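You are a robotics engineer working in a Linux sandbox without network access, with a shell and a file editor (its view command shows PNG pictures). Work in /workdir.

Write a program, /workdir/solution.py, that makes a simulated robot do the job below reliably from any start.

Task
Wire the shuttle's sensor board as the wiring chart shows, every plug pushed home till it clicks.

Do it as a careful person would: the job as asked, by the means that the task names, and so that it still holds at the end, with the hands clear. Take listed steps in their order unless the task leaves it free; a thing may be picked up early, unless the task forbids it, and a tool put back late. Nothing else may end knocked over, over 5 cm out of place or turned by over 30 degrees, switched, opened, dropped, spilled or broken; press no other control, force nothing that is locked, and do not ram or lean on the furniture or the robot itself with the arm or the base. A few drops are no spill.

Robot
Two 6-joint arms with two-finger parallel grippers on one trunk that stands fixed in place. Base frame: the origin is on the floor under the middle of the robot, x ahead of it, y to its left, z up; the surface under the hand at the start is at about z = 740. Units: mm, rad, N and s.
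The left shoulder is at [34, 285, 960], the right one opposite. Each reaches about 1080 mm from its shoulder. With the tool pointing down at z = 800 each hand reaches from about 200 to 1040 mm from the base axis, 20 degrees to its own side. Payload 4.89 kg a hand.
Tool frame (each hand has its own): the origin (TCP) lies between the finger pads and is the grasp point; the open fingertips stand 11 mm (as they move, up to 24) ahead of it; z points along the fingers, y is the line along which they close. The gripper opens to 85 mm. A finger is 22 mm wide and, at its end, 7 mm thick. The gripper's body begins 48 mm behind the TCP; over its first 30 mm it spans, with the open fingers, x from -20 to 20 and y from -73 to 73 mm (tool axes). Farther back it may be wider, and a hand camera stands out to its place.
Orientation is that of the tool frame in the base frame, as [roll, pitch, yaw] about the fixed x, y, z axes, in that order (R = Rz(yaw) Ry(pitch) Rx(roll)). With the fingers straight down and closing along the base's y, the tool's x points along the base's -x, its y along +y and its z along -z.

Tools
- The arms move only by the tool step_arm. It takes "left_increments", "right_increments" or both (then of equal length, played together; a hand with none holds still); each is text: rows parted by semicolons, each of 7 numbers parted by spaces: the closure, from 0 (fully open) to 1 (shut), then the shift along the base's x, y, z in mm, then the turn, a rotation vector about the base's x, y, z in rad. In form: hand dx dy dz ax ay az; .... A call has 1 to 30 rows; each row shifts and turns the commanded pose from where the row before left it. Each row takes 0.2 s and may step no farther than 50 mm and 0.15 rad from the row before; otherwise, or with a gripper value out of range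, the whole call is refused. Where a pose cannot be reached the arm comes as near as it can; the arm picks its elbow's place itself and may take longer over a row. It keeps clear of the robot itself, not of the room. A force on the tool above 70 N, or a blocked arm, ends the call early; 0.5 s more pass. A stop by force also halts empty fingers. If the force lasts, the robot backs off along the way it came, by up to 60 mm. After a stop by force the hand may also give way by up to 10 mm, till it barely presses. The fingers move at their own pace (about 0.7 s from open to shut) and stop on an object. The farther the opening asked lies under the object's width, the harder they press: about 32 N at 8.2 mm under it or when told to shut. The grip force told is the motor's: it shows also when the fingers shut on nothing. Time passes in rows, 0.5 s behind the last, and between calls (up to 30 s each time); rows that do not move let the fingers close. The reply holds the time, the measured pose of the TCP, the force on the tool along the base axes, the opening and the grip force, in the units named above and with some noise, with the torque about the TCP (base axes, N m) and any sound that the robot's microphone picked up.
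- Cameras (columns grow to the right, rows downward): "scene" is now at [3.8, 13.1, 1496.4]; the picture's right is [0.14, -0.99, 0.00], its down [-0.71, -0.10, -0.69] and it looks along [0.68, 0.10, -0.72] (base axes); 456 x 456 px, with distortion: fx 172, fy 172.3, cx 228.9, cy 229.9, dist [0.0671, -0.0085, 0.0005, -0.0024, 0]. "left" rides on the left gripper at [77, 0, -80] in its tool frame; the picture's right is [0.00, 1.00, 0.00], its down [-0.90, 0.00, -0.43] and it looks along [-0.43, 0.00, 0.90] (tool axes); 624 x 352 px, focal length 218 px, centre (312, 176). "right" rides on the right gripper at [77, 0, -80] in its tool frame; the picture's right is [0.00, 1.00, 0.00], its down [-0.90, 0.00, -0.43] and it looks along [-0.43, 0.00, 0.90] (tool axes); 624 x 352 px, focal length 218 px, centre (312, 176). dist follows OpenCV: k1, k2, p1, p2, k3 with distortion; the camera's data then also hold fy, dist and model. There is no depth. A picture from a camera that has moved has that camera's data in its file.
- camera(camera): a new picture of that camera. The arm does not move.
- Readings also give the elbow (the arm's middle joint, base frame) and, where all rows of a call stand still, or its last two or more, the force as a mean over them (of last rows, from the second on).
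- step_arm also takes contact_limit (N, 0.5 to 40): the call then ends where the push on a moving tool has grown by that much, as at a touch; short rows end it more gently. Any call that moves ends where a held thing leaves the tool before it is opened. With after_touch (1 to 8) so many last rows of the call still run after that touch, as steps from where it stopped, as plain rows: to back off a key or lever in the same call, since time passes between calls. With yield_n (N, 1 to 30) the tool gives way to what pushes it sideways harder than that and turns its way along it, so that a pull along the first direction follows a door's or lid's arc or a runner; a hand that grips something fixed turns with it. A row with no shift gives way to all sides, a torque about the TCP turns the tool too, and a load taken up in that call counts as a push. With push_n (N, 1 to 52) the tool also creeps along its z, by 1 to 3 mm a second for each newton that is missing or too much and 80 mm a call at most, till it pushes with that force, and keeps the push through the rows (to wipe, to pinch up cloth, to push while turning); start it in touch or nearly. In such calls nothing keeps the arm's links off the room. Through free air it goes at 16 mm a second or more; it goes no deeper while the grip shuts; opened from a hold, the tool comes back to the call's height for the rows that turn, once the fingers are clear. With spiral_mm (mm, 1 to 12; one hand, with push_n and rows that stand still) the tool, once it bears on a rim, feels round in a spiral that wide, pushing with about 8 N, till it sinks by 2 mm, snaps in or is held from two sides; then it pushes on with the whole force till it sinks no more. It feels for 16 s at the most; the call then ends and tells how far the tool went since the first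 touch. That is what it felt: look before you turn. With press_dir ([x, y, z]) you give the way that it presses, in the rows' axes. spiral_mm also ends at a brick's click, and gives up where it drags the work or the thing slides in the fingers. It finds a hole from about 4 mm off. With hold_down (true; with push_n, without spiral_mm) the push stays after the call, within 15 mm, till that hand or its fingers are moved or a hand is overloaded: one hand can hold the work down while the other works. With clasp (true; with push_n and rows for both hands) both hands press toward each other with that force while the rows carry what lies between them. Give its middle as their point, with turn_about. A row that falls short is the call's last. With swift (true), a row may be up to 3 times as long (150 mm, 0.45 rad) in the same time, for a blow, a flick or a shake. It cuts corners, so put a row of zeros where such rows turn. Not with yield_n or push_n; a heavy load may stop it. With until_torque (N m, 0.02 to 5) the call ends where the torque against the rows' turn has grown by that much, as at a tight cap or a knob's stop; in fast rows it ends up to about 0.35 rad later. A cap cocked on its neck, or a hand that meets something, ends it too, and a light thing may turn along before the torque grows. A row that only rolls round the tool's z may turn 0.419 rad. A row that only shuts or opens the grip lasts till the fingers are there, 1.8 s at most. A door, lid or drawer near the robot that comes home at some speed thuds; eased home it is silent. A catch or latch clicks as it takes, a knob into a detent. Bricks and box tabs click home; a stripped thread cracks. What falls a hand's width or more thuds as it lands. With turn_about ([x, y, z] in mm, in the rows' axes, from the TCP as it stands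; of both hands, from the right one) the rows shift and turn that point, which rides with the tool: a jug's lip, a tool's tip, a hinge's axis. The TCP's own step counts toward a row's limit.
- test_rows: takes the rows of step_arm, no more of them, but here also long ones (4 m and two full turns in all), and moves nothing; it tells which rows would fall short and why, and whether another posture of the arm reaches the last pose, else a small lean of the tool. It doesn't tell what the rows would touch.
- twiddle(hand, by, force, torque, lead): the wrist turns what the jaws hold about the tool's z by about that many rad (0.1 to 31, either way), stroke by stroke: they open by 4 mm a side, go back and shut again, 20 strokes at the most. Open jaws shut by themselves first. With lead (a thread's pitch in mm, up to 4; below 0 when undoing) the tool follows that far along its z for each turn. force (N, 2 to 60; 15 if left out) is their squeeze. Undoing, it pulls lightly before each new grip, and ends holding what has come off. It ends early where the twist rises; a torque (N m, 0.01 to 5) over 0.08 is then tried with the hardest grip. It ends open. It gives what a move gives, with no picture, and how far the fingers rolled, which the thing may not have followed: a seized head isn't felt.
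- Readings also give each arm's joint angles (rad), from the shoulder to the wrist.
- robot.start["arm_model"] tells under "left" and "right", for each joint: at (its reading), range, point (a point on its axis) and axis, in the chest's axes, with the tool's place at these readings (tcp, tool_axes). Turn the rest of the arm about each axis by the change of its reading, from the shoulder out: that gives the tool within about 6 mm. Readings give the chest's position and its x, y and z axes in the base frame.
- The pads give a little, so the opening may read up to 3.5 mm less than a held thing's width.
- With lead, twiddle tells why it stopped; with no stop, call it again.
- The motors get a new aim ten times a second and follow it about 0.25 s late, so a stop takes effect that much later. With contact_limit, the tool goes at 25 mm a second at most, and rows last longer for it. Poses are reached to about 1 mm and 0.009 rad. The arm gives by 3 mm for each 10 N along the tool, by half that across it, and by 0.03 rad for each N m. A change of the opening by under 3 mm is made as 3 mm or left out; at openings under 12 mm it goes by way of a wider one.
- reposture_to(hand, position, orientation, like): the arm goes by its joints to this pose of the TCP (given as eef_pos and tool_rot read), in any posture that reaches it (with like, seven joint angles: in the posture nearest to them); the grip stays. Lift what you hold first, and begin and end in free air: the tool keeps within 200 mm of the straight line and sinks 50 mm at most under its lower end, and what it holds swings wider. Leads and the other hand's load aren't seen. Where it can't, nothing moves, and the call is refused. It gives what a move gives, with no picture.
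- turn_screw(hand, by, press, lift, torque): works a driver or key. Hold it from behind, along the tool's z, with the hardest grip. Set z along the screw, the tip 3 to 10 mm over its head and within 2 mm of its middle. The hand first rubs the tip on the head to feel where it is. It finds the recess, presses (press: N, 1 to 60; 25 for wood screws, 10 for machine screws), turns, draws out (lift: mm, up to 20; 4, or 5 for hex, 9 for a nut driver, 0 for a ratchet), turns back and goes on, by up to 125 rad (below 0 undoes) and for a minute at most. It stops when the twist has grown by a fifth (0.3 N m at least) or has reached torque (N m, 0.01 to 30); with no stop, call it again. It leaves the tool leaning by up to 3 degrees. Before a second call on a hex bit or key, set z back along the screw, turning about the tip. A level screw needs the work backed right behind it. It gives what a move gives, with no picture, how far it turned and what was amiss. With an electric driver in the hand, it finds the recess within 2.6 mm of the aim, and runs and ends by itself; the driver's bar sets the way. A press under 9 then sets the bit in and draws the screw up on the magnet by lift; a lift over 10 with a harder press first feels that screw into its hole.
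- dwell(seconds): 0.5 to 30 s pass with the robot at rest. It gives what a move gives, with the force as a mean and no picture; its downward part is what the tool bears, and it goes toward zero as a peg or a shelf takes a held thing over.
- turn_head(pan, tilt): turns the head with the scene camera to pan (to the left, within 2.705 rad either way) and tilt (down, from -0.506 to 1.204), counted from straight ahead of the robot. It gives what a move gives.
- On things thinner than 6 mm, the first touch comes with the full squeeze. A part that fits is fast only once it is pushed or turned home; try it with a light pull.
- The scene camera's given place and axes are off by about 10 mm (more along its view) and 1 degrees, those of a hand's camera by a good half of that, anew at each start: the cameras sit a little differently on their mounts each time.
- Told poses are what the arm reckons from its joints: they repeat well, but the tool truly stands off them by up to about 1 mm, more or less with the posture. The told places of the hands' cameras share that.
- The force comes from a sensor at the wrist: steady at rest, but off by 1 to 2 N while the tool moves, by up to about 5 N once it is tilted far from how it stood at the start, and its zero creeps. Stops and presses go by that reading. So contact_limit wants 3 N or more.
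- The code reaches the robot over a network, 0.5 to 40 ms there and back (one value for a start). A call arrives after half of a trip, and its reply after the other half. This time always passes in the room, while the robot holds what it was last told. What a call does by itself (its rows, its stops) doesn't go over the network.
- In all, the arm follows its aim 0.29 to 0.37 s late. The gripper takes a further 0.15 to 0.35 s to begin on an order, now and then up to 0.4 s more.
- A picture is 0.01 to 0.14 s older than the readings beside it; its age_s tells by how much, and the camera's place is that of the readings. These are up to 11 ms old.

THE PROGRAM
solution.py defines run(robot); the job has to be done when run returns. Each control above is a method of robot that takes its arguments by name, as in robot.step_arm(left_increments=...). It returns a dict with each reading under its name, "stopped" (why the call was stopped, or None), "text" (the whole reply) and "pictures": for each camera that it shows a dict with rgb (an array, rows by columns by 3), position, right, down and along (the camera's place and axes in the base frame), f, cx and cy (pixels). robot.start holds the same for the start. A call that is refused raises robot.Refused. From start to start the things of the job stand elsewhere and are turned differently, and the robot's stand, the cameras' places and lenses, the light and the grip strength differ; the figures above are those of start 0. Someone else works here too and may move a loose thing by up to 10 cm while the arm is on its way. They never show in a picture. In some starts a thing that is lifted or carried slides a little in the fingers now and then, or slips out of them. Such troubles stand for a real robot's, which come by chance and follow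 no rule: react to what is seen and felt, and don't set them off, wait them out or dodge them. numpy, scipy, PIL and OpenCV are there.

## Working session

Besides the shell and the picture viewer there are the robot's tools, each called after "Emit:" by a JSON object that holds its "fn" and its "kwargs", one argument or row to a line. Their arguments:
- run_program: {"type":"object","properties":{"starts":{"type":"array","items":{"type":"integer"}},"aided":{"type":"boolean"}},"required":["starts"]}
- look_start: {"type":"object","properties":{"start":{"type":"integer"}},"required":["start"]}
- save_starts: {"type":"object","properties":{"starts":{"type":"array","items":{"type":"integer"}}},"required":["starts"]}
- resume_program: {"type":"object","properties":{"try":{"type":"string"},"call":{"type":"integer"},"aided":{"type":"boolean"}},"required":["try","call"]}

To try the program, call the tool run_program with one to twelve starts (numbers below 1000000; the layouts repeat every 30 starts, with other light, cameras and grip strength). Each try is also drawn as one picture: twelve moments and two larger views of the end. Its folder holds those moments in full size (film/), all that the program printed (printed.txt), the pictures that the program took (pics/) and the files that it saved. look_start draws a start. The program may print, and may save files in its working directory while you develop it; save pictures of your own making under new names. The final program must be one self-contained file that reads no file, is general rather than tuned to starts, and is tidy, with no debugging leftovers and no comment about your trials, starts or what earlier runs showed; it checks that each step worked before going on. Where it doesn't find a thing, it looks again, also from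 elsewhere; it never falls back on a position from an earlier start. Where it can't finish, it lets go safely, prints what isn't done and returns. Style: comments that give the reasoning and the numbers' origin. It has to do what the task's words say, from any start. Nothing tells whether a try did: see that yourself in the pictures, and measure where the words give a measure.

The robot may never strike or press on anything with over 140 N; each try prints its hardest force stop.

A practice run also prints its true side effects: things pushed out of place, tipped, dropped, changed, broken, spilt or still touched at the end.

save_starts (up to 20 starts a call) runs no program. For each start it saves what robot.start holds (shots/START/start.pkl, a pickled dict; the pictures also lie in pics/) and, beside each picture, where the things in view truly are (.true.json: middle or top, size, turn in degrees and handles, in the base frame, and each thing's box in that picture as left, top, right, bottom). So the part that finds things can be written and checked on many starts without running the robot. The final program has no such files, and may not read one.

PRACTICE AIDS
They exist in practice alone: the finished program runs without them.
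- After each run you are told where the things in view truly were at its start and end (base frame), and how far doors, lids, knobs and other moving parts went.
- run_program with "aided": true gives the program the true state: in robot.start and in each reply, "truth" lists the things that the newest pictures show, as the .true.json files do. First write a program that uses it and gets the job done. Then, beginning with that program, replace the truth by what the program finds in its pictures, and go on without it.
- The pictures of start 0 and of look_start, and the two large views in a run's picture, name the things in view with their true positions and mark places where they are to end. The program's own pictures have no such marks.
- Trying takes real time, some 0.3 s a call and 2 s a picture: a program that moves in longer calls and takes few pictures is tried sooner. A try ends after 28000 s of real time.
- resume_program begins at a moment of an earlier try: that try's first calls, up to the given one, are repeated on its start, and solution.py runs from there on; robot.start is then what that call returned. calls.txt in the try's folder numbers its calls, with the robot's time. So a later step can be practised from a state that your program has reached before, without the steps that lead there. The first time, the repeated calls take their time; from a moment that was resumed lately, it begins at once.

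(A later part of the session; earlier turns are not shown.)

```bash
cd /workdir; sed -n 1,420p src/60_job.py
```

```text
# ---------------------------------------------------------------- handling the leads

TRAVEL_Z = 880.0            # the fingertips clear the sensors' tops, 100 mm over the table
GRIP_TILT = 0.2             # keeps the hand's body off the board while a plug goes in
KNUCKLES = (66.0, 20.0, 90.0)   # the hand's half width and half depth, and how far over the tips that is
UPRIGHT_FROM = 72.0         # the u from which the hand needn't lean away from the sensors
WRIST_TURN = 2.3            # how far the wrist safely turns either way
SEATED = PLUG_TIP - 12.5    # u of the middle of a plug's body when it is home


class Lead:
    """A row of the chart: the lead's colour and the v of its two sockets."""

    def __init__(self, colour, port, sensor):
        self.colour, self.port, self.sensor = colour, port, sensor
        self.side = 1 if sensor > port else -1
        self.lane = None        # where its left and right plug are to lie before it is plugged in
        self.times_laid = 0
        self.plugged = set()    # the v of the sockets that it is in
        self.failures = []      # spots at which taking or sweeping it came to nothing

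    def untried(self, spot):
        return all(spot.distance(failed) > 10 for failed in self.failures)


class Hold:
    """A way to take a plug or a cord.

    The fingertips reach depth mm past its axis, and the hand leans away from the board by lean.
    """

    def __init__(self, spot, radius, opening, depth, lean=0.0, tilt=0.0):
        self.spot, self.radius, self.opening = spot, radius, opening
        self.depth, self.lean, self.tilt = depth, lean, tilt
        self.on_plug = radius == PLUG_RADIUS
        self.firm = self.on_plug and depth > 4 and not lean
        # A thing that points at the robot is held back to front.
        self.flip = np.pi * (abs(spot.yaw) > WRIST_TURN)

    def fits(self, width):
        # The pads give, so the opening may read a little less than the thing's width.
        return 13.5 < width < 17.5 if self.on_plug else 0.8 < width < 6.5

    def at(self, spot, lean=0.0):
        """The same hold, with the thing at another spot."""
        moved = copy.copy(self)
        moved.spot, moved.lean = spot, lean
        return moved

    def clearance(self):
        """How far the open fingertips' lowest edge is over the table while the thing lies on it."""
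        return (self.radius - self.depth - PAD_HALF_WIDTH * np.sin(self.tilt)
                - (self.opening / 2 + PAD_THICKNESS) * np.sin(self.lean))

    def pose(self, board, lift=0.0, back=0.0):
        """The hand's pose with the held thing lift mm over the table, drawn back along the fingers."""
        yaw = wrap(self.spot.yaw + self.flip)
        angles = board.yaw + yaw, self.tilt, -np.sign(yaw) * self.lean
        axis = board.point(self.spot.u, self.spot.v, TABLE_Z + self.radius + lift)
        return np.r_[axis - (finger_reach(16.0) - self.depth + back) * tool_axes(*angles)[:, 2], angles]


def hop(goals):
    """Takes each arm to its pose by way of a height at which nothing stands."""
    move({arm: [np.r_[arm.aim[:2], max(arm.aim[2], TRAVEL_Z), arm.aim[3:]],
                np.r_[pose[:2], max(pose[2], TRAVEL_Z), pose[3:]], pose] for arm, pose in goals.items()})


def set_openings(openings, rows=1):
    for arm, opening in openings.items():
        arm.opening = opening
    play({arm: np.zeros((rows, 6)) for arm in openings})


def let_go(holds):
    """Opens the fingers and leaves them round the things for 2 s, in which these stop rolling."""
    if holds:
        set_openings({arm: hold.opening for arm, hold in holds.items()}, rows=10)
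        move({arm: [arm.aim - np.r_[40 * arm.axes[:, 2], 0, 0, 0]] for arm in holds}, stride=15)


class Wiring:
    """The job.

    The cords are springy, a plug's shoulder hooks any cord that it is dragged across, and a nudged
    lead may roll off the table. So the leads are first lifted by both ends, topmost first, into lanes
    on their sensors' side. Then they are plugged in, the front lane first: the loop that a lead
    makes swings outward, where by then no loose lead is left.
    """

    def __init__(self, robot):
        self.arms = [Arm(robot, "left"), Arm(robot, "right")]
        self.board, self.edges, self.leads = None, None, []

    # ------------------------------------------------------------ looking

    def arm_for(self, *poses):
        """The arm that reaches all the poses best; the other one gets out of its way."""
        other, arm = sorted(self.arms, key=lambda arm: min(arm.spare_reach(pose) for pose in poses))
        other.rest()
        return arm

    def views_from_above(self, vs):
        """From here each arm's camera sees from the sockets to the table's front edge."""
        for arm in vs:
            arm.opening = FULL_OPENING
        hop({arm: self.board.pose(165, v, 970) for arm, v in vs.items()})
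        return [arm.look() for arm in vs]

    def table_near(self, v):
        table = Table(self.board, self.views_from_above({self.arm_for(self.board.pose(165, v, 970)): v}), self.edges)
        dbg_table(table)
        return table

    def whole_table(self):
        views = [view for vs in ((130, -480), (440, -170)) for view in self.views_from_above(dict(zip(self.arms, vs)))]
        self.edges = self.edges or Table(self.board, views).edges()
        table = Table(self.board, views, self.edges)
        dbg_table(table)
        return table

    # ------------------------------------------------------------ where a lead can be taken

    def lean_needed(self, spot, arms):
        """How far one of these hands must lean to reach the spot and keep 4 mm off the sensors, or None."""
        front, right, left = self.edges
        if not (spot.u < front - 2 and right + 5 < spot.v < left - 5):
            return None
        beside = max(spot.v - self.board.sensors[0], self.board.sensors[-1] - spot.v) > 125
        width, depth, height = KNUCKLES
        for lean in (0.0, 0.1, 0.15, 0.2, 0.25, 0.3, 0.35):
            bulge = (abs(np.sin(spot.yaw)) * (width * np.cos(lean) - height * np.sin(lean))
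                     + abs(np.cos(spot.yaw)) * depth)
            # A finger must not come down on the base plate, nor the camera face the board.
            clear = (spot.u > max(bulge + 4, PLATE_EDGE + (7 if lean > 0.22 else 20))
                     and (spot.u > 110 or abs(spot.yaw) < WRIST_TURN))
            pose = Hold(spot, 0.0, 0.0, 0.0, lean).pose(self.board)
            if (beside or clear) and any(arm.spare_reach(pose) > 5 for arm in arms):
                return lean
        return None

    def obstacles(self, table, lead, plug=None):
        """What lies higher than a cord, and the other leads' cords."""
        cords = table.other_cords(lead.colour)
        raised = np.zeros_like(cords)
        for v in (v for other in self.leads for v in other.plugged):
            raised |= np.hypot(table.U, table.V - v) < 125
        # A cord leaves its socket 50 mm up, where the hand is some 10 mm wider than at its tips.
        raised = cv2.dilate((raised & cords).astype(np.uint8), np.ones((21, 21), np.uint8)) > 0
        return table.other_plugs(plug) | raised, cords

    def plug_hold(self, table, lead, plug, arms, margin=2, tilt=0.0):
        """A firm hold if the plug lies flat and free, a shallow one over cords beside it, or None."""
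        lean = self.lean_needed(plug, arms) if plug.score and lead.untried(plug) else None
        if lean is None:
            return None
        high, cords = self.obstacles(table, lead, plug)
        opening = 22.0 if lean else 24.0
        size = PAD_HALF_WIDTH + margin, PAD_HALF_WIDTH + margin, opening / 2 + PAD_THICKNESS + margin
        if table.touches(high, plug, *size) or table.touches(cords, plug, 10, 10, 4):
            return None
        # The fingertips' lowest edge stays a mm over the table, or over the cords.
        floor = 1.0
        if table.touches(cords, plug, *size) or table.touches(cords, plug, 20, 28, 7):
            floor, tilt = 2 * CORD_RADIUS + 0.8, 0.0
        depth = Hold(plug, PLUG_RADIUS, opening, 0.0, lean, tilt).clearance() - floor
        return Hold(plug, PLUG_RADIUS, opening, depth, lean, tilt) if depth > 1.5 else None

    def cord_hold(self, table, lead, near, arms, within, margin=2):
        """A hold on the free stretch of cord that is nearest to a spot and points its way, or None."""
        things = np.logical_or(*self.obstacles(table, lead))
        for spot in sorted(table.cord_spots(lead.colour), key=near.distance):
            if spot.distance(near) > within:
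                break
            if np.cos(spot.yaw - near.yaw) < 0:
                spot = spot.turned(np.pi)
            # With more than a slight lean, or where the cord rises to a socket, the fingers would miss it.
            lean = self.lean_needed(spot, arms)
            if (lean in (0.0, 0.1) and lead.untried(spot)
                    and all(np.hypot(spot.u, spot.v - v) > 160 for v in lead.plugged)
                    and not table.touches(things, spot, 12 + margin, 12 + margin, 15 + margin)):
                return Hold(spot, CORD_RADIUS, 16.0, CORD_RADIUS - 0.6 - 10 * lean, lean)
        return None

    def end_hold(self, table, lead, end, arms, within, margin=2):
        """A hold on an end of a lead, by its plug if that can be had."""
        return (self.plug_hold(table, lead, end, arms, margin)
                or self.cord_hold(table, lead, end, arms, within, margin))

    # ------------------------------------------------------------ single actions

    def check_hold(self, arm, lead, hold):
        """What a close look makes of a planned hold: the thing may have rolled or been moved."""
        table = Table(self.board, [arm.look()], self.edges)
        plugs = [plug for plug in table.plugs[lead.colour] if plug.distance(hold.spot) < 120]
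        if hold.on_plug and plugs:
            found = (self.plug_hold(table, lead, plugs[0], [arm], 0, hold.tilt)
                     or self.cord_hold(table, lead, plugs[0], [arm], 100))
        else:
            found = self.cord_hold(table, lead, hold.spot, [arm], 60, 0)
        dbg('take', lead.colour, hold, '->', found)
        if not found or abs(wrap(found.spot.yaw - hold.spot.yaw)) > 0.7:
            return None
        found.flip = hold.flip
        return found

    def take(self, plans, firm=False):
        """Grips each arm's lead by its planned hold, all at once; the holds as made, or None.

        A lead's free end often rolls when the other end is gripped or let go, so a hand that has
        got hold keeps it while the other tries again.
        """
        plans, held = dict(plans), {}
        for _ in range(5):
            for arm, (_, hold) in plans.items():
                arm.opening = hold.opening
            hop({arm: hold.pose(self.board, back=80) for arm, (_, hold) in plans.items()})
            found = {arm: self.check_hold(arm, *plan) for arm, plan in plans.items()}
            if refused := [arm for arm, hold in found.items() if not hold or (firm and not hold.firm)]:
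                for lead, hold in map(plans.get, refused):
                    lead.failures.append(hold.spot)
                break
            # Only what lies right under the hand is seen well enough, and is known to lie still.
            moved = any(hold.spot.distance(plans[arm][1].spot) > 12 for arm, hold in found.items())
            plans = {arm: (plans[arm][0], hold) for arm, hold in found.items()}
            if moved:
                continue
            for arm, hold in found.items():
                arm.opening = hold.opening
            move({arm: [hold.pose(self.board, back=22)] for arm, hold in found.items()})
            for arm in found:
                arm.trim()
            touched = move({arm: [hold.pose(self.board)] for arm, hold in found.items()}, stride=4, contact_limit=5)
            if not touched:
                set_openings(dict.fromkeys(found, 0.0))
                held.update({arm: hold for arm, hold in found.items() if hold.fits(arm.width)})
            plans = {arm: plan for arm, plan in plans.items() if arm not in held}
            if not plans:
                return held
            dbg('GRIP FAILED', touched, [arm.width for arm in found])
            let_go({arm: found[arm] for arm in plans})
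        else:
            for lead, hold in plans.values():
                lead.failures.append(hold.spot)
        let_go(held)
        return None

    def carry(self, holds, goals, lift):
        """Lifts what the arms hold and sets it down at their goals, or where the pull on it grows."""
        there = {arm: hold.at(goals[arm], self.lean_needed(goals[arm], [arm]) or 0.0) for arm, hold in holds.items()}
        stopped = move({arm: [hold.pose(self.board, lift), there[arm].pose(self.board, lift)]
                        for arm, hold in holds.items()}, stride=10, contact_limit=8)
        dbg('carried', list(goals.values()), stopped, [arm.width for arm in holds])
        move({arm: [np.r_[arm.aim[:2], hold.pose(self.board, max(0.5, 1.0 - hold.clearance()))[2], arm.aim[3:]]]
              for arm, hold in there.items()}, stride=5, contact_limit=5)
        let_go(holds)

    def sweep(self, spot):
        """Pushes what lies at the spot away from the board with the sides of the fingers.

        Closing along the board, the hand is slim enough to get right in front of the sensors.
        """
        dbg('sweep', spot)

        def pose(u, height):
            fingers = Hold(Spot(u, spot.v, 0.0), 0.0, 12.0, -PAD_HALF_WIDTH * np.sin(0.25), tilt=0.25)
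            return fingers.pose(self.board, height)

        # The fingers come down behind it, but no nearer than 7 mm to the sockets' faces.
        start, off_plate = max(spot.u - 28, 18.0), PLATE_EDGE + PAD_HALF_WIDTH + 3
        height = PLATE_HEIGHT + 1.5 if start < off_plate else 1.5
        arm = self.arm_for(pose(start, height))
        arm.opening = 12.0
        hop({arm: pose(start, 26.0)})
        arm.trim()
        if not arm.move(pose(start, height), stride=4, contact_limit=5):
            past = max(start, off_plate)
            arm.move(pose(past, height), pose(past + 8, 1.5), pose(max(past + 20, UPRIGHT_FROM), 1.5),
                     stride=2, contact_limit=10)
        arm.shift(40 * UP, stride=15)

    def free_spot(self, table, lead, end):
        """A clear place near an end of a lead where it could lie instead."""
        front, right, left = self.edges
        room = ndimage.distance_transform_edt(table.seen & ~np.logical_or(*self.obstacles(table, lead, end)))
        allowed = ((table.U > UPRIGHT_FROM + 20) & (table.U < front - 70)
                   & (table.V > right + 60) & (table.V < left - 60))
        for v in lead.plugged:
            allowed &= np.hypot(table.U, table.V - v) < LEAD_LENGTH - 50
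        merit = np.minimum(room, 45) - 0.15 * np.abs(np.hypot(table.U - end.u, table.V - end.v) - 40)
        cell = np.unravel_index(np.where(allowed, merit, -np.inf).argmax(), room.shape)
        return table.U[cell], table.V[cell]

    def loosen(self, table, lead, end):
        """Moves an end of a lead that cannot be taken properly where it lies."""
        dbg('loosen', lead.colour, end)
        hold = self.end_hold(table, lead, end, self.arms, 110)
        if hold:
            u, v = self.free_spot(table, lead, end)
            yaw = np.clip(hold.spot.yaw, -1.7, 1.7) if hold.on_plug else hold.spot.yaw
            goal = Spot(hold.spot.u + u - end.u, hold.spot.v + v - end.v, yaw)
        else:
            high, _ = self.obstacles(table, lead, end)
            for spot in (Spot(*end.at(along), 0.0) for along in (-3, -45, -90)):
                if 20 < spot.u < UPRIGHT_FROM and lead.untried(spot) and not table.touches(high, spot, 0, 40, 15):
                    lead.failures.append(spot)
                    return self.sweep(spot)
            # The end follows a pull along the cord: from the other end, unless that is plugged in.
            far = end if lead.plugged else max(table.ends(lead.colour), key=end.distance)
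            hold = self.end_hold(table, lead, far, self.arms, LEAD_LENGTH)
            if not hold:
                return lead.failures.clear()
            u, v = hold.spot.at(-70 if lead.plugged else 90)
            goal = Spot(np.clip(u, UPRIGHT_FROM + 10, 220), np.clip(v, self.edges[1] + 50, self.edges[2] - 50), hold.spot.yaw)
        arm = self.arm_for(hold.pose(self.board), hold.at(goal).pose(self.board))
        if held := self.take({arm: (lead, hold)}):
            self.carry(held, {arm: goal}, 25)

    def plug_in(self, lead, hold, v):
        """Takes a plug and pushes it home in the socket at v."""
        rise = self.board.origin[2] - TABLE_Z - PLUG_RADIUS

        def before(u, lift=0.0):
            return hold.at(Spot(u, v, 0.0)).pose(self.board, rise + lift)

        arm = self.arm_for(hold.pose(self.board), before(SEATED))
        if not (held := self.take({arm: (lead, hold)}, firm=True)):
            return
        hold = held[arm]
        # It travels 30 mm higher than the sockets, so that it passes over the cords that leave them.
        arm.move(hold.pose(self.board, rise + 30), before(90, 30), before(PLUG_TIP + 20),
                 before(PLUG_TIP + 4), stride=15)
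        arm.trim()
        if hold.fits(arm.width):
            dbg_held(arm, lead, self.board, v)
            arm.clicks = 0
            # The catch takes some 14 N; the arm's give lets the force grow gently beyond the seat.
            arm.move(before(SEATED - 8), stride=1.5, contact_limit=20)
            dbg('pushed', lead.colour, round(v), arm.clicks, arm.position - before(SEATED)[:3], arm.force)
            if not arm.clicks:
                arm.move(before(PLUG_TIP + 4), stride=5)
                arm.wait(3, push_n=28, spiral_mm=6, press_dir=self.board.inward.tolist())
                arm.aim_as_measured()
                dbg('SPIRAL', lead.colour, v, arm.clicks, arm.position - before(SEATED)[:3], arm.force)
            if arm.clicks:
                set_openings({arm: hold.opening + 2})
                arm.shift(50 * UP - 10 * self.board.inward, stride=15)
                lead.plugged.add(v)
                lead.failures.clear()
                return
            arm.shift(-30 * self.board.inward, stride=10)
            arm.move(before(150), before(150, 0.7 - rise), stride=5, contact_limit=5)
        dbg('LOST', arm.width)
        let_go(held)

    # ------------------------------------------------------------ laying the leads out

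    def plan_lanes(self):
        """Puts the leads in the order in which they are plugged in, and gives each its lane.

        A plug that travels over a cord under which its own cord passes would tangle with it. So the
        inner sensors come first, and each inner plug waits on its own side of its port.
        """
        _, right, left = self.edges
        room = {1: left, -1: -right}
        self.leads.sort(key=lambda lead: (room[lead.side], abs(lead.sensor)))
        for k, lead in enumerate(self.leads):
            group = [other for other in self.leads if other.side == lead.side]
            # From just where the hand needn't lean to 100 mm off the front edge.
            behind = len(group) - 1 - group.index(lead)
            u = UPRIGHT_FROM + 13 + behind * min(90, (self.edges[0] - 100 - 85) / max(len(group) - 1, 1))
            vs = lead.side * np.arange(PLUG_TIP + 5, room[lead.side] - LEAD_LENGTH - 60, 5)
            # The inner plug must stay clear of the cords that will by then leave their sockets.
            taken = np.array([np.inf] + [v for other in self.leads[:k] for v in (other.port, other.sensor)])
            v = max(vs, key=lambda v: min(np.abs(taken - v).min(), 60) - 0.1 * abs(v - lead.port))
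            lead.lane = [Spot(u, v, np.pi / 2), Spot(u, v + lead.side * LEAD_LENGTH, np.pi / 2)][::-lead.side]
            lead.lane[1].yaw *= -1
        dbg('lanes', {lead.colour: lead.lane for lead in self.leads})

    @staticmethod
    def in_lane(table, lead):
        plugs = table.plugs[lead.colour]
        return lead.times_laid >= 3 or (len(plugs) == 2 and all(
            abs(plug.u - goal.u) < 30 and abs(plug.v - goal.v) < 15 for plug, goal in zip(plugs, lead.lane)))

    def blockers(self, table, lead):
        """The leads that lie in this one's lane, or where the fingers come down at its ends."""
        return [other for other in self.leads if other is not lead
                and (table.touches(table.cords[other.colour], lead.lane[0], LEAD_LENGTH + PLUG_TIP, PLUG_TIP, 15)
                     or any(table.touches(table.cords[other.colour], end, 15, 15, 24) for end in lead.lane))]

    def spare_lane(self, table, lead, waiting):
        """Where a lead can lie for now, out of the way of the first one waiting, and how poor that place is."""
        front, right, left = self.edges
        us = np.arange(UPRIGHT_FROM + 3, front - 40, 6)
        us_left, us_right, vs = (x.ravel() for x in np.meshgrid(us, us, np.arange(right + 60, left - 60 - LEAD_LENGTH, 20)))
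        near = np.abs(us_left - us_right) < 110
        u, v = np.array([us_left, us_right])[:, near], vs[near]
        v = np.array([v + np.sqrt(LEAD_LENGTH ** 2 - (u[0] - u[1]) ** 2), v])
        part = np.linspace(-0.06, 1.06, 57)[:, None]
        line = u[0] + part * (u[1] - u[0]), v[0] + part * (v[1] - v[0])
        taken = table.other_cords(lead.colour) | table.outlines(
            [plug for other in self.leads if other is not lead for plug in table.plugs[other.colour]])
        room = table.read(ndimage.distance_transform_edt(~taken), *line)
        # Lying on another lead would trap it; the fingers want 22 mm at the plugs; the edge is a danger.
        cost = (np.interp(room.min(0), [3, 12, 35], [150, 20, 0])
                + np.interp(np.minimum(room[:6].min(0), room[-6:].min(0)), [14, 24, 45], [150, 15, 0])
                + np.interp(front - u.max(0), [40, 90, 160], [50, 10, 0]))
        for other in waiting:
            if other is not lead:
                within = (line[1] < other.lane[0].v + 50) & (line[1] > other.lane[1].v - 50)
                in_way = (within & (np.abs(line[0] - other.lane[0].u) < 42)).any(0)
                cost += in_way * (100 if other is waiting[0] else 12 if other.side == waiting[0].side else 3)
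        yaws = np.arctan2(v[0] - v[1], u[1] - u[0])
        for k in np.argsort(cost):
            goals = [Spot(u[0, k], v[0, k], yaws[k]), Spot(u[1, k], v[1, k], yaws[k] + np.pi)]
            if all(self.lean_needed(goal, [arm]) == 0 for arm, goal in zip(self.arms, goals)):
                return goals, cost[k]
```

```bash
cd /workdir; sed -n 421,900p src/60_job.py; cat src/dbg.py; cat maps.py track.py
```

```text
    def plan_lift(self, table, lead, waiting):
        """The cost of lifting a lead by both ends, the arms' plans and its goals; None if it cannot be held."""
        holds = [self.end_hold(table, lead, end, [arm], 170) for arm, end in zip(self.arms, table.ends(lead.colour))]
        # The cameras, which stand out towards each other, need the hands 300 mm apart.
        if not all(holds) or holds[0].spot.distance(holds[1].spot) < 300:
            return None
        goals, cost = self.spare_lane(table, lead, waiting) if self.blockers(table, lead) else (lead.lane, -30)
        cost += sum(20 * (not hold.on_plug) + 10 * (not hold.firm) for hold in holds)
        return cost, {arm: (lead, hold) for arm, hold in zip(self.arms, holds)}, goals

    def lift(self, lead, way, plans, goals):
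        """Lifts a lead by both ends and lays it straight between the goals."""
        if not (holds := self.take(plans)):
            return
        lead.times_laid += goals is lead.lane
        lead.failures.clear()
        # How much of the lead hangs beyond each hand. Along a cord that is less sure, so 10 mm are
        # added, and the hands never stretch it.
        at = [2.0 * np.hypot(way[0] - holds[arm].spot.u, way[1] - holds[arm].spot.v).argmin() for arm in self.arms]
        beyond = np.array([at[0], 2.0 * way.shape[1] - at[1]]) * [not holds[arm].on_plug for arm in self.arms]
        if beyond.any():
            beyond *= max(LEAD_LENGTH - (at[1] - at[0]) + 10, 0) / beyond.sum()
        goals = {arm: Spot(*goal.at(-back), goal.yaw) for arm, goal, back in zip(self.arms, goals, beyond)}
        # The sagging middle and a dangling plug have to pass over the other leads.
        self.carry(holds, goals, max(80, beyond.max() + 40))

    def pull_apart(self, table, pair):
        """Draws two leads that are wound round each other off to opposite sides."""
        front, right, left = self.edges
        options = []
        for leads in (pair, pair[::-1]):
            ends = [table.ends(lead.colour)[k] for k, lead in enumerate(leads)]
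            holds = [self.end_hold(table, lead, end, [arm], 170) for arm, lead, end in zip(self.arms, leads, ends)]
            if all(holds):
                # The farther they already stand out on those sides, the less has to slide through.
                options.append((ends[0].v - ends[1].v, leads, ends, holds))
        if not options:
            return self.loosen(table, pair[0], min(table.ends(pair[0].colour), key=lambda end: end.u))
        _, leads, ends, holds = max(options, key=lambda option: option[0])
        dbg('pull apart', [lead.colour for lead in leads])
        if not (holds := self.take(dict(zip(self.arms, zip(leads, holds))))):
            return
        others = [table.cords[lead.colour] for lead in self.leads if lead not in pair]
        room = ndimage.distance_transform_edt(~np.any(others, axis=0))
        goals = {}
        for arm, end, v in zip(self.arms, ends, (left - 60, right + 60)):
            u = max(np.arange(UPRIGHT_FROM + 10, front - 70, 5), key=lambda u: np.minimum(
                table.read(room, np.linspace(end.u, u), np.linspace(end.v, v)), 30).mean() - 0.02 * abs(u - end.u))
            goals[arm] = Spot(u, v - arm.side * holds[arm].spot.distance(end), arm.side * np.pi / 2)
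        self.carry(holds, goals, 25)

    def lay_out(self):
        """Undoes all crossings, then brings the leads to their lanes, the last to be plugged in first."""
        table = self.whole_table()
        self.plan_lanes()
        for _ in range(5 * len(self.leads)):
            ways = {lead: table.trace(lead.colour) for lead in self.leads if table.cords[lead.colour].any()}
            waiting = [lead for lead in reversed(ways) if not self.in_lane(table, lead)]
            if not waiting:
                return
            # A lead that passes under another has 2 or more points of its way covered there.
            covers = {(upper, lower): covered for upper in ways for lower in ways if upper is not lower
                      and (covered := table.covered(lower.colour, upper.colour, ways[lower])) > 1.0}
            under = {lower for _, lower in covers}
            movers = [upper for upper, _ in covers] or self.blockers(table, waiting[0]) or waiting[:1]
            movers = [lead for lead in ways if lead in movers and lead not in under]
            plans = {lead: plan for lead in movers if (plan := self.plan_lift(table, lead, waiting))}
            dbg('covers', {a.colour[0] + b.colour[0]: round(float(x), 1) for (a, b), x in covers.items()},
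                'movers', {lead.colour: round(float(plans[lead][0])) if lead in plans else None for lead in movers})
            if plans:
                lead = min(plans, key=lambda lead: plans[lead][0])
                self.lift(lead, ways[lead], *plans[lead][1:])
            elif movers:
                lead = min(movers, key=lambda lead: len(lead.failures))
                self.loosen(table, lead, max(table.ends(lead.colour), key=lambda end: end.distance(hold.spot)
                                             if (hold := self.end_hold(table, lead, end, self.arms, 170)) else np.inf))
            else:
                self.pull_apart(table, max(covers, key=lambda pair: min(covers[pair], covers.get(pair[::-1], 0))))
            table = self.whole_table()

    # ------------------------------------------------------------ plugging in

    def loose_end(self, table, lead):
        """The end of a lead that is next to be plugged in: its plug, or where its cord is last seen."""
        if lead.plugged:
            return table.free_end(lead.colour, Spot(PLATE_EDGE, *lead.plugged, 0.0))
        return table.ends(lead.colour)[lead.side > 0]

    def connect(self, lead, v):
        for attempt in range(8):
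            if v in lead.plugged:
                return
            # A lead that is in its port reaches some 430 mm to the side.
            expected = lead.port + 430 * lead.side if v == lead.sensor else lead.lane[lead.side > 0].v
            table = self.table_near(expected)
            plugs = [plug for plug in table.plugs[lead.colour] if abs(plug.v - expected) < 200]
            if not plugs:
                table = self.whole_table()
                if not table.cords[lead.colour].any():
                    return
            end = plugs[0] if plugs else self.loose_end(table, lead)
            hold = self.plug_hold(table, lead, end, self.arms, tilt=GRIP_TILT)
            dbg('connect', lead.colour, round(v), end, hold)
            if hold and hold.firm and not hold.flip:
                self.plug_in(lead, hold, v)
            else:
                self.loosen(table, lead, end)

    def work(self):
        self.board, views = survey_board(self.arms)
        self.leads = [Lead(colour, port, self.board.sensors[sensor])
                      for port, (colour, sensor) in zip(self.board.ports, read_chart(self.arms, self.board, views))]
        self.lay_out()
        for lead in self.leads:
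            self.connect(lead, lead.port)
            self.connect(lead, lead.sensor)
        self.whole_table()
        print({lead.colour: len(lead.plugged) for lead in self.leads})


def run(robot):
    job = Wiring(robot)
    try:
        job.work()
    except Unfinished as reason:
        print("Stopped:", reason)
    for arm in job.arms:
        arm.rest()

import json as _json, pickle as _pickle
np.set_printoptions(precision=3,suppress=True,linewidth=200)
_look=Arm.look
_n=[0]
def _dlook(self):
    self.wait()
    r=self.robot.camera(camera=self.name)
    v=View(r["pictures"][self.name], self.width, self.mount)
    v.truth=r.get('truth');v.n=_n[0]
    ok,png=cv2.imencode('.png',v.rgb)
    pic={k:x for k,x in r["pictures"][self.name].items() if k!='rgb'}
    _pickle.dump(dict(pic=pic,png=png,width=self.width,mount=self.mount,arm=self.name,truth=v.truth,t=self.reply['time'],aim=self.aim),open(f'v{_n[0]:03d}.pkl','wb'));_n[0]+=1
    return v
Arm.look=_dlook
_play=play
_log=open('log.txt','w')
def play(rows,**k):
    s=_play(rows,**k)
    for self,rr in rows.items():
        r=self.reply
        print(r['time'],self.name,len(rr),{a:b for a,b in k.items() if a!='press_dir'} or '','aim',self.aim.round(2),'at',r[self.name+'_eef_pos'],'F',r[self.name+'_contact_force'],'w',self.width,(s or '')[:110],r.get('heard') or '',file=_log,flush=True)
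    if r.get('heard') and r['heard']!='snap': dbg('HEARD',r['time'],r['heard'])
    return s
def dbg(*a): print('#',f'v{_n[0]-1}',*a,file=_log,flush=True)
Spot.__repr__=lambda s:f'({s.u:.0f},{s.v:.0f},{s.yaw:.2f})'
Hold.__repr__=lambda s:f'{"plug" if s.on_plug else "cord"}{s.spot}/d{s.depth:.1f}r{s.lean:.2f}'
_Tinit=Table.__init__
def _dT(self,board,views,*a,**k):
    _Tinit(self,board,views,*a,**k);self.views=views;self.b=board
    _pickle.dump((board.origin,board.yaw,board.sensors),open('board.pkl','wb'))
Table.__init__=_dT
_m=[0]
def dbg_table(T):
    g=T.b.point(T.U,T.V,748);best=np.full(T.U.shape,1e9);im=np.zeros(T.U.shape+(3,),np.uint8)
    for w in T.views:
        d=np.linalg.norm(g-w.origin,axis=2);m=(w.sample(g,w.unhidden())>0)&(d<best);im[m]=w.sample(g)[m];best[m]=d[m]
    for k,ps in T.plugs.items():
        for p in ps:
            P=lambda a:(int(round(p.at(a)[1]-T.V[0,0])),int(round(p.at(a)[0]-T.U[0,0])))
            cv2.line(im,P(36),P(48),(255,0,255),2)
    im=np.ascontiguousarray(im[70:455,::-1,::-1][:,100:1580])
    cv2.putText(im,f'm{_m[0]} v{_n[0]-1}',(5,30),0,.9,(0,255,255),2)
    cv2.imwrite(f'm{_m[0]:02d}.jpg',im);dbg('map',_m[0],{k[0]:v for k,v in T.plugs.items()});_m[0]+=1
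def dbg_held(arm,lead,b,v):
    w=arm.look();want=b.point(PLUG_TIP+4-5,v,b.origin[2])
    c=[np.array(t['centre'])-want for t in w.truth or [] if t['name']==lead.colour+' plug']
    if c: dbg('held off',min(c,key=np.linalg.norm).round(1))
import sys,glob,cv2,numpy as np
d=sys.argv[1];d=d if '/' in d else sorted(glob.glob(f'runs/*_start{d}'))[-1]
fs=sorted(glob.glob(d+'/m*.jpg'),key=lambda f:int(f.split('/m')[-1][:-4]))
if len(sys.argv)>2: fs=[fs[int(i)] for a in sys.argv[2:] for i in (range(*map(int,a.split(':'))) if ':' in a else [a]) if int(i)<len(fs)]
ims=[cv2.resize(cv2.imread(f),None,fx=.64,fy=.64,interpolation=cv2.INTER_AREA) for f in fs]
while len(ims)%2: ims.append(ims[0]*0)
cv2.imwrite('view/a.png',np.vstack([np.hstack(ims[i:i+2]) for i in range(0,len(ims),2)]))
import sys
from dev import *
d=rundir(sys.argv[1]) if '/' not in sys.argv[1] else sys.argv[1];b=loadb(d);cols=sys.argv[2].split(',')
for n in range(*map(int,sys.argv[3].split(':'))):
    q=pickle.load(open(f'{d}/v{n:03d}.pkl','rb'))
    o=[(t['name'].split()[0][0],*b.place(np.array(t['centre'])).round(0).astype(int).tolist(),int(t['centre'][2]),int(t.get('yaw',t.get('turn',0)) or 0)) for t in q['truth'] or [] if 'plug' in t['name'] and t['name'].split()[0] in cols]
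    print(n,q['t'],o)
```

Emit:
{"fn": "run_program", "kwargs": {
  "starts": [0,1,12,24,5,19,22],
  "aided": true
}}

```text
start 0: the program ran to its end; ended at 805 s after 416 calls; force stops 0; side effects: none; picture: runs/014_start0/film.png
truly, at the start (base frame, mm): blue lead middle [646.0, -72.0, 743.0]; blue plug middle [658.0, 191.0, 748.0], turned 175.0 degrees; blue plug middle [635.0, -334.0, 748.0], turned 0.0 degrees; yellow lead middle [844.0, 63.0, 743.0]; yellow plug middle [843.0, 326.0, 748.0], turned 178.0 degrees; yellow plug middle [846.0, -200.0, 748.0], turned 3.0 degrees; green lead middle [786.0, 24.0, 743.0]; green plug middle [783.0, 287.0, 748.0], turned 178.0 degrees; green plug middle [790.0, -239.0, 748.0], turned 3.0 degrees; white lead middle [727.0, -85.0, 743.0]; white plug middle [719.0, 178.0, 748.0], turned 179.0 degrees; white plug middle [737.0, -347.0, 748.0], turned 5.0 degrees; red lead middle [679.0, 143.0, 743.0]; red plug middle [663.0, 405.0, 748.0], turned -179.0 degrees; red plug middle [697.0, -119.0, 748.0], turned 6.0 degrees
truly, at the end (base frame, mm): blue lead middle [758.0, 191.0, 761.0]; blue plug middle [873.0, 40.0, 792.0], turned 91.0 degrees; yellow lead middle [737.0, 187.0, 764.0]; yellow plug middle [873.0, 240.0, 792.0], turned 86.0 degrees; yellow plug middle [873.0, 120.0, 792.0], turned 90.0 degrees; green lead middle [745.0, -36.0, 764.0]; green plug middle [873.0, 79.0, 792.0], turned 89.0 degrees; green plug middle [873.0, -150.0, 792.0], turned -80.0 degrees; white lead middle [743.0, -153.0, 761.0]; white plug middle [873.0, -40.0, 792.0], turned 92.0 degrees; red lead middle [770.0, -177.0, 763.0]; red plug middle [873.0, -1.0, 792.0], turned 90.0 degrees; red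 plug middle [872.0, -350.0, 792.0], turned -151.0 degrees
{'yellow': 2, 'blue': 2, 'green': 2, 'white': 2, 'red': 2}

start 1: the program ran to its end; ended at 1138 s after 569 calls; force stops 0; side effects: none; picture: runs/014_start1/film.png
truly, at the start (base frame, mm): blue lead middle [651.0, 40.0, 743.0]; blue plug middle [651.0, 303.0, 748.0], turned 178.0 degrees; blue plug middle [652.0, -222.0, 748.0], turned 3.0 degrees; yellow lead middle [834.0, 36.0, 743.0]; yellow plug middle [848.0, 299.0, 748.0], turned 175.0 degrees; yellow plug middle [822.0, -227.0, 748.0], turned 1.0 degrees; green lead middle [793.0, 40.0, 744.0]; green plug middle [804.0, 302.0, 748.0], turned 173.0 degrees; green plug middle [841.0, -213.0, 749.0], turned 15.0 degrees; white lead middle [781.0, -126.0, 744.0]; white plug middle [727.0, 129.0, 748.0], turned 18.0 degrees; white plug middle [802.0, -386.0, 748.0], turned -176.0 degrees; red lead middle [726.0, 74.0, 743.0]; red plug middle [752.0, 336.0, 748.0], turned 172.0 degrees; red plug middle [701.0, -187.0, 748.0], turned -3.0 degrees
truly, at the end (base frame, mm): blue lead middle [758.0, 192.0, 761.0]; blue plug middle [873.0, 40.0, 792.0], turned 88.0 degrees; yellow lead middle [737.0, 189.0, 764.0]; yellow plug middle [873.0, 240.0, 792.0], turned 92.0 degrees; yellow plug middle [873.0, 120.0, 792.0], turned 91.0 degrees; green lead middle [746.0, -28.0, 762.0]; green plug middle [873.0, 80.0, 792.0], turned -94.0 degrees; green plug middle [873.0, -150.0, 792.0], turned -85.0 degrees; white lead middle [749.0, -171.0, 763.0]; white plug middle [873.0, -41.0, 792.0], turned 90.0 degrees; red lead middle [767.0, -175.0, 769.0]; red plug middle [873.0, 0.0, 792.0], turned 110.0 degrees; red plug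 middle [873.0, -350.0, 792.0], turned -83.0 degrees
{'yellow': 2, 'blue': 2, 'green': 2, 'white': 2, 'red': 2}

start 12: the program ran to its end; ended at 946 s after 500 calls; force stops 0; side effects: none; picture: runs/014_start12/film.png
truly, at the start (base frame, mm): blue lead middle [648.0, -104.0, 743.0]; blue plug middle [632.0, 159.0, 748.0], turned -179.0 degrees; blue plug middle [665.0, -366.0, 748.0], turned 6.0 degrees; yellow lead middle [825.0, -197.0, 743.0]; yellow plug middle [813.0, 66.0, 748.0], turned -180.0 degrees; yellow plug middle [840.0, -460.0, 748.0], turned 5.0 degrees; green lead middle [772.0, -45.0, 743.0]; green plug middle [784.0, 218.0, 748.0], turned 175.0 degrees; green plug middle [761.0, -308.0, 748.0], turned 0.0 degrees; white lead middle [725.0, -176.0, 743.0]; white plug middle [727.0, 87.0, 748.0], turned 177.0 degrees; white plug middle [724.0, -439.0, 748.0], turned 2.0 degrees; red lead middle [685.0, -21.0, 743.0]; red plug middle [686.0, 242.0, 748.0], turned 177.0 degrees; red plug middle [685.0, -283.0, 748.0], turned 2.0 degrees
truly, at the end (base frame, mm): blue lead middle [758.0, 92.0, 761.0]; blue plug middle [872.0, 245.0, 792.0], turned -90.0 degrees; blue plug middle [873.0, -60.0, 792.0], turned -85.0 degrees; yellow lead middle [737.0, 87.0, 764.0]; yellow plug middle [873.0, 140.0, 792.0], turned 89.0 degrees; yellow plug middle [873.0, 20.0, 792.0], turned 90.0 degrees; green lead middle [745.0, -136.0, 764.0]; green plug middle [873.0, -20.0, 792.0], turned 89.0 degrees; white lead middle [743.0, -253.0, 761.0]; white plug middle [873.0, -140.0, 792.0], turned -72.0 degrees; white plug middle [872.0, -350.0, 792.0], turned 99.0 degrees; red lead middle [771.0, -278.0, 763.0]; red plug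 middle [873.0, -100.0, 792.0], turned -81.0 degrees; red plug middle [872.0, -450.0, 792.0], turned -91.0 degrees
{'yellow': 2, 'blue': 2, 'green': 2, 'white': 2, 'red': 2}

start 24: the program ran to its end; ended at 1375 s after 725 calls; force stops 0; side effects: none; picture: runs/014_start24/film.png
truly, at the start (base frame, mm): blue lead middle [648.0, -81.0, 743.0]; blue plug middle [627.0, 180.0, 748.0], turned -179.0 degrees; blue plug middle [688.0, -342.0, 748.0], turned 9.0 degrees; yellow lead middle [835.0, -7.0, 744.0]; yellow plug middle [807.0, 254.0, 748.0], turned -171.0 degrees; yellow plug middle [835.0, -268.0, 748.0], turned 4.0 degrees; green lead middle [835.0, 73.0, 744.0]; green plug middle [835.0, 330.0, 748.0], turned 169.0 degrees; green plug middle [845.0, -187.0, 748.0], turned -8.0 degrees; white lead middle [766.0, -36.0, 743.0]; white plug middle [742.0, 226.0, 748.0], turned 7.0 degrees; white plug middle [786.0, -298.0, 748.0], turned -178.0 degrees; red lead middle [665.0, -39.0, 744.0]; red plug middle [700.0, 218.0, 748.0], turned 175.0 degrees; red plug middle [629.0, -293.0, 748.0], turned 2.0 degrees
truly, at the end (base frame, mm): blue lead middle [758.0, 191.0, 761.0]; blue plug middle [873.0, 344.0, 792.0], turned -88.0 degrees; blue plug middle [873.0, 40.0, 792.0], turned 90.0 degrees; yellow lead middle [737.0, 182.0, 764.0]; yellow plug middle [873.0, 240.0, 792.0], turned -89.0 degrees; yellow plug middle [873.0, 120.0, 792.0], turned 90.0 degrees; green lead middle [745.0, -34.0, 763.0]; green plug middle [873.0, 79.0, 792.0], turned 92.0 degrees; green plug middle [873.0, -150.0, 792.0], turned -88.0 degrees; white lead middle [657.0, -109.0, 721.0]; white plug middle [872.0, -40.0, 792.0], turned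 -88.0 degrees; white plug middle [565.0, -144.0, 535.0], turned 64.0 degrees; red lead middle [770.0, -178.0, 766.0]; red plug middle [873.0, 0.0, 792.0], turned 90.0 degrees; red plug middle [873.0, -350.0, 792.0], turned -128.0 degrees
{'yellow': 2, 'blue': 2, 'green': 2, 'white': 1, 'red': 2}

start 5: the program ran to its end; ended at 1013 s after 528 calls; force stops 0; side effects: none; picture: runs/014_start5/film.png
truly, at the start (base frame, mm): blue lead middle [685.0, -85.0, 743.0]; blue plug middle [672.0, 177.0, 748.0], turned 177.0 degrees; blue plug middle [700.0, -347.0, 748.0], turned 5.0 degrees; yellow lead middle [812.0, -12.0, 744.0]; yellow plug middle [757.0, 244.0, 748.0], turned -169.0 degrees; yellow plug middle [850.0, -272.0, 748.0], turned 6.0 degrees; green lead middle [789.0, 122.0, 744.0]; green plug middle [828.0, 373.0, 748.0], turned -21.0 degrees; green plug middle [773.0, -138.0, 748.0], turned 166.0 degrees; white lead middle [747.0, -25.0, 743.0]; white plug middle [732.0, 238.0, 748.0], turned 5.0 degrees; white plug middle [758.0, -287.0, 748.0], turned -180.0 degrees; red lead middle [678.0, 74.0, 743.0]; red plug middle [736.0, 330.0, 748.0], turned 165.0 degrees; red plug middle [621.0, -182.0, 748.0], turned -10.0 degrees
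truly, at the end (base frame, mm): blue lead middle [758.0, 241.0, 762.0]; blue plug middle [873.0, 90.0, 792.0], turned 90.0 degrees; yellow lead middle [737.0, 238.0, 764.0]; yellow plug middle [873.0, 290.0, 792.0], turned 90.0 degrees; yellow plug middle [873.0, 170.0, 792.0], turned 91.0 degrees; green lead middle [745.0, 17.0, 763.0]; green plug middle [873.0, 130.0, 792.0], turned 90.0 degrees; green plug middle [873.0, -100.0, 792.0], turned -90.0 degrees; white lead middle [743.0, -103.0, 761.0]; white plug middle [872.0, 9.0, 792.0], turned -79.0 degrees; red lead middle [771.0, -126.0, 763.0]; red plug middle [873.0, 50.0, 792.0], turned 85.0 degrees
{'yellow': 2, 'blue': 2, 'green': 2, 'white': 2, 'red': 2}

start 19: the program ran to its end; ended at 1086 s after 542 calls; force stops 0; side effects: none; picture: runs/014_start19/film.png
truly, at the start (base frame, mm): blue lead middle [676.0, 31.0, 745.0]; blue plug middle [722.0, 267.0, 748.0], turned 134.0 degrees; blue plug middle [676.0, -228.0, 748.0], turned 0.0 degrees; yellow lead middle [810.0, 128.0, 746.0]; yellow plug middle [825.0, 379.0, 748.0], turned 1.0 degrees; yellow plug middle [673.0, -36.0, 750.0], turned 105.0 degrees; green lead middle [805.0, 212.0, 743.0]; green plug middle [812.0, 474.0, 748.0], turned 176.0 degrees; green plug middle [799.0, -52.0, 748.0], turned 1.0 degrees; white lead middle [842.0, -6.0, 743.0]; white plug middle [844.0, 257.0, 748.0], turned 176.0 degrees; white plug middle [836.0, -269.0, 748.0], turned -2.0 degrees; red lead middle [654.0, 124.0, 744.0]; red plug middle [651.0, 385.0, 748.0], turned 3.0 degrees; red plug middle [687.0, -128.0, 748.0], turned 32.0 degrees
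truly, at the end (base frame, mm): blue lead middle [758.0, 292.0, 761.0]; blue plug middle [873.0, 444.0, 792.0], turned -89.0 degrees; blue plug middle [873.0, 140.0, 792.0], turned 91.0 degrees; yellow lead middle [737.0, 285.0, 765.0]; yellow plug middle [873.0, 339.0, 792.0], turned 91.0 degrees; yellow plug middle [872.0, 220.0, 792.0], turned 91.0 degrees; green lead middle [745.0, 68.0, 762.0]; green plug middle [873.0, 179.0, 792.0], turned 89.0 degrees; green plug middle [873.0, -50.0, 792.0], turned -90.0 degrees; white lead middle [753.0, -16.0, 761.0]; white plug middle [871.0, 59.0, 791.0], turned -49.0 degrees; white plug middle [873.0, -150.0, 792.0], turned -90.0 degrees; red lead middle [770.0, -78.0, 764.0]; red plug middle [873.0, 100.0, 792.0], turned -80.0 degrees
{'yellow': 2, 'blue': 2, 'green': 2, 'white': 2, 'red': 2}

start 22: the program ran to its end; ended at 1424 s after 995 calls; force stops 0; side effects: none; picture: runs/014_start22/film.png
truly, at the start (base frame, mm): blue lead middle [669.0, -9.0, 743.0]; blue plug middle [636.0, 252.0, 748.0], turned -175.0 degrees; blue plug middle [704.0, -270.0, 748.0], turned 10.0 degrees; yellow lead middle [820.0, 18.0, 743.0]; yellow plug middle [810.0, 280.0, 748.0], turned 180.0 degrees; yellow plug middle [831.0, -245.0, 748.0], turned 5.0 degrees; green lead middle [766.0, 180.0, 743.0]; green plug middle [759.0, 442.0, 748.0], turned 177.0 degrees; green plug middle [764.0, -82.0, 748.0], turned -3.0 degrees; white lead middle [768.0, 9.0, 745.0]; white plug middle [867.0, 246.0, 756.0], turned 144.0 degrees; white plug middle [754.0, -249.0, 748.0], turned 3.0 degrees; red lead middle [685.0, 204.0, 743.0]; red plug middle [671.0, 467.0, 748.0], turned -179.0 degrees; red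 plug middle [700.0, -58.0, 748.0], turned 6.0 degrees
truly, at the end (base frame, mm): blue lead middle [669.0, -9.0, 743.0]; blue plug middle [636.0, 252.0, 748.0], turned -175.0 degrees; blue plug middle [704.0, -270.0, 748.0], turned 10.0 degrees; yellow lead middle [799.0, 345.0, 743.0]; yellow plug middle [810.0, 607.0, 748.0], turned 176.0 degrees; yellow plug middle [795.0, 83.0, 748.0], turned 1.0 degrees; green lead middle [740.0, 446.0, 743.0]; green plug middle [744.0, 707.0, 748.0], turned 177.0 degrees; green plug middle [744.0, 184.0, 748.0], turned 4.0 degrees; white lead middle [761.0, -275.0, 744.0]; white plug middle [759.0, -15.0, 748.0], turned -8.0 degrees; white plug middle [749.0, -537.0, 748.0], turned 175.0 degrees; red lead middle [802.0, -252.0, 743.0]; red plug middle [802.0, 12.0, 748.0], turned -2.0 degrees; red plug middle [797.0, -515.0, 748.0], turned 127.0 degrees; worn roller middle [806.0, -1220.0, 755.0], turned -90.0 degrees
{'yellow': 0, 'blue': 0, 'green': 0, 'white': 0, 'red': 0}
```

```bash
cd /workdir; grep '^#' runs/014_start22/log.txt | grep -v ' map ' | cut -c1-200 | head -70; echo; grep '^#' runs/014_start24/log.txt | grep -v ' map ' | cut -c1-200 | tail -50
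```

```text
# v16 lanes {'yellow': [(175,590,1.57), (175,75,-1.57)], 'blue': [(85,555,1.57), (85,40,-1.57)], 'green': [(204,-60,1.57), (204,-575,-1.57)], 'white': [(144,-80,1.57), (144,-595,-1.57)], 'red': [(85,-
# v16 covers {'wy': 2.3, 'wg': 3.9} movers {'white': 48}
# v17 take white cord(62,48,0.87)/d0.6r0.10 -> cord(62,49,0.96)/d0.6r0.10
# v18 take white plug(136,-382,-1.55)/d7.0r0.00 -> plug(137,-385,-1.56)/d7.0r0.00
# v18 carried [(158,-88,1.58), (153,-532,-1.56)] None [2.9, 15.7]
# v22 covers {'wg': 3.4} movers {'white': 19}
# v23 take white plug(158,-25,1.55)/d2.7r0.00 -> plug(159,-21,1.53)/d2.7r0.00
# v24 take white plug(147,-537,-1.53)/d7.0r0.00 -> plug(151,-539,-1.48)/d7.0r0.00
# v24 carried [(129,-157,1.55), (141,-672,-1.59)] None [15.7, 15.7]
# v28 covers {} movers {'yellow': 13}
# v29 take yellow plug(130,135,1.73)/d2.7r0.00 -> plug(131,136,1.75)/d2.7r0.00
# v30 take yellow plug(79,-374,-1.58)/d7.0r0.00 -> plug(80,-379,-1.61)/d7.0r0.00
# v30 carried [(81,463,1.55), (93,-52,-1.59)] None [15.9, 15.7]
# v34 covers {} movers {'red': 0}
# v35 take red plug(220,319,1.62)/d7.0r0.00 -> plug(221,323,1.62)/d7.0r0.00
# v36 take red cord(194,-146,-1.48)/d1.6r0.00 -> cord(194,-146,-1.50)/d1.6r0.00
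# v36 carried [(85,-135,1.57), (85,-593,-1.57)] None [15.7, 2.9]
# v40 covers {} movers {'green': 3}
# v41 take green plug(133,288,1.53)/d7.0r0.00 -> plug(134,292,1.54)/d7.0r0.00
# v42 take green plug(174,-222,-1.65)/d7.0r0.00 -> plug(174,-223,-1.65)/d7.0r0.00
# v42 carried [(147,563,1.57), (147,48,-1.57)] None [15.7, 15.7]
# v46 covers {} movers {'red': None}
# v46 loosen red (94,-165,-1.76)
# v47 take red plug(89,-140,1.51)/d7.0r0.00 -> None
# v51 covers {} movers {'red': None}
# v51 loosen red (90,-138,1.50)
# v52 take red cord(92,-176,1.52)/d1.6r0.00 -> None
# v56 covers {} movers {'red': None}
# v56 loosen red (89,-139,1.49)
# v60 covers {} movers {'red': 0}
# v61 take red plug(89,-132,1.49)/d7.0r0.00 -> None
# v62 take red cord(90,-483,-1.58)/d1.6r0.00 -> None
# v66 covers {} movers {'red': 30}
# v67 take red cord(92,-176,1.51)/d1.6r0.00 -> None
# v68 take red cord(92,-516,-1.63)/d1.6r0.00 -> None
# v72 covers {} movers {'red': 30}
# v73 take red cord(92,-188,1.54)/d1.6r0.00 -> None
# v74 take red cord(90,-550,-1.51)/d1.6r0.00 -> None
# v78 covers {} movers {'red': 30}
# v79 take red cord(93,-200,1.53)/d1.6r0.00 -> None
# v80 take red cord(92,-536,-1.49)/d1.6r0.00 -> None
# v84 covers {} movers {'red': None}
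# v84 loosen red (89,-132,1.49)
# v85 take red cord(93,-211,1.47)/d1.6r0.00 -> None
# v89 covers {} movers {'red': None}
# v89 loosen red (89,-138,1.48)
# v90 take red cord(95,-224,1.54)/d1.6r0.00 -> cord(96,-224,1.55)/d1.6r0.00
# v90 GRIP FAILED None [0.0]
# v91 take red cord(96,-224,1.55)/d1.6r0.00 -> cord(95,-224,1.55)/d1.6r0.00
# v91 GRIP FAILED None [0.0]
# v92 take red cord(95,-224,1.55)/d1.6r0.00 -> cord(95,-224,1.54)/d1.6r0.00
# v92 GRIP FAILED None [0.0]
# v93 take red cord(95,-224,1.54)/d1.6r0.00 -> cord(95,-224,1.54)/d1.6r0.00
# v93 GRIP FAILED None [0.0]
# v94 take red cord(95,-224,1.54)/d1.6r0.00 -> cord(95,-221,1.52)/d1.6r0.00
# v94 GRIP FAILED None [0.0]
# v98 covers {} movers {'red': None}
# v98 loosen red (89,-136,1.50)
# v99 take red cord(95,-236,1.57)/d1.6r0.00 -> cord(95,-236,1.58)/d1.6r0.00
# v99 GRIP FAILED None [0.0]
# v100 take red cord(95,-236,1.58)/d1.6r0.00 -> cord(95,-236,1.58)/d1.6r0.00
# v100 GRIP FAILED None [0.0]
# v101 take red cord(95,-236,1.58)/d1.6r0.00 -> cord(95,-236,1.59)/d1.6r0.00
# v101 GRIP FAILED None [0.0]
# v102 take red cord(95,-236,1.59)/d1.6r0.00 -> cord(95,-236,1.59)/d1.6r0.00
# v102 GRIP FAILED None [0.0]
# v103 take red cord(95,-236,1.59)/d1.6r0.00 -> cord(95,-236,1.58)/d1.6r0.00
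# v103 GRIP FAILED None [0.0]
# v107 covers {'bw': 3.0} movers {'blue': 42}
# v108 take blue plug(254,109,1.70)/d7.0r0.00 -> None

# v99 take white cord(146,-514,-1.78)/d1.6r0.00 -> cord(144,-517,-1.75)/d1.6r0.00
# v99 carried [(165,-602,-1.78)] None [3.1]
# v100 connect white -80 (117,-271,1.40) None
# v100 loosen white (117,-271,1.40)
# v101 take white cord(123,-311,1.39)/d1.6r0.00 -> cord(124,-314,1.47)/d1.6r0.00
# v101 carried [(162,-317,1.39)] None [2.8]
# v102 connect white -80 (153,-273,1.41) plug(153,-273,1.41)/d4.8r0.00
# v103 take white plug(153,-273,1.41)/d4.8r0.00 -> plug(153,-266,1.41)/d4.8r0.00
# v104 held off [-5.1  0.9  0.4]
# v104 pushed white -80 1 [ 5.037 -0.65  -0.389] [-9.9 -3.4 -1.4]
# v109 connect white -290 (307,-166,-2.84) None
# v109 loosen white (307,-166,-2.84)
# v110 take white cord(296,-163,-2.88)/d1.6r0.00 -> cord(296,-163,-2.91)/d1.6r0.00
# v110 carried [(221,-163,-2.88)] None [2.8]
# v115 connect white -290 (307,-168,-2.83) None
# v115 loosen white (307,-168,-2.83)
# v116 take white cord(297,-166,-2.91)/d1.6r0.00 -> cord(296,-166,-2.95)/d1.6r0.00
# v116 carried [(222,-166,-2.91)] None [2.8]
# v121 connect white -290 (307,-179,-2.80) None
# v121 loosen white (307,-179,-2.80)
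# v122 take white cord(299,-177,-2.55)/d1.6r0.00 -> cord(299,-177,-2.54)/d1.6r0.00
# v122 carried [(224,-177,-2.55)] None [2.8]
# v127 connect white -290 (307,-186,-2.77) None
# v127 loosen white (307,-186,-2.77)
# v128 take white cord(297,-177,-2.41)/d1.6r0.00 -> cord(297,-177,-2.45)/d1.6r0.00
# v128 carried [(222,-177,-2.41)] None [2.8]
# v133 connect white -290 (307,-192,-2.76) None
# v133 loosen white (307,-192,-2.76)
# v134 take white cord(296,-183,-2.44)/d1.6r0.00 -> cord(296,-183,-2.43)/d1.6r0.00
# v134 carried [(221,-183,-2.44)] None [2.5]
# v139 connect white -290 (307,-195,-2.75) None
# v139 loosen white (307,-195,-2.75)
# v140 take white cord(300,-191,-2.41)/d1.6r0.00 -> cord(298,-189,-2.38)/d1.6r0.00
# v140 carried [(225,-191,-2.41)] None [2.8]
# v145 connect white -290 (307,-190,-2.76) None
# v145 loosen white (307,-190,-2.76)
# v146 take white cord(297,-183,-2.53)/d1.6r0.00 -> cord(298,-183,-2.53)/d1.6r0.00
# v146 carried [(222,-183,-2.53)] None [2.8]
# v151 connect white -290 (307,-189,-2.77) None
# v151 loosen white (307,-189,-2.77)
# v152 take white cord(299,-183,-2.47)/d1.6r0.00 -> cord(299,-183,-2.48)/d1.6r0.00
# v152 carried [(224,-183,-2.47)] None [2.8]
# v153 connect red -40 (76,-137,1.51) plug(76,-137,1.51)/d4.8r0.00
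# v154 take red plug(76,-137,1.51)/d4.8r0.00 -> plug(77,-133,1.53)/d4.8r0.00
# v155 held off [-3.1 -0.1 -0.6]
# v155 pushed red -40 1 [ 3.298 -0.65  -0.589] [-12.3  -4.   -0.2]
# v156 connect red -390 (85,-482,-1.35) plug(85,-482,-1.35)/d4.8r0.00
# v157 take red plug(85,-482,-1.35)/d4.8r0.00 -> plug(86,-485,-1.37)/d4.8r0.00
# v158 held off [-1.6  0.3  0.4]
# v158 pushed red -390 1 [ 1.962 -0.047 -1.189] [-1.4  0.5 -0.1]
```

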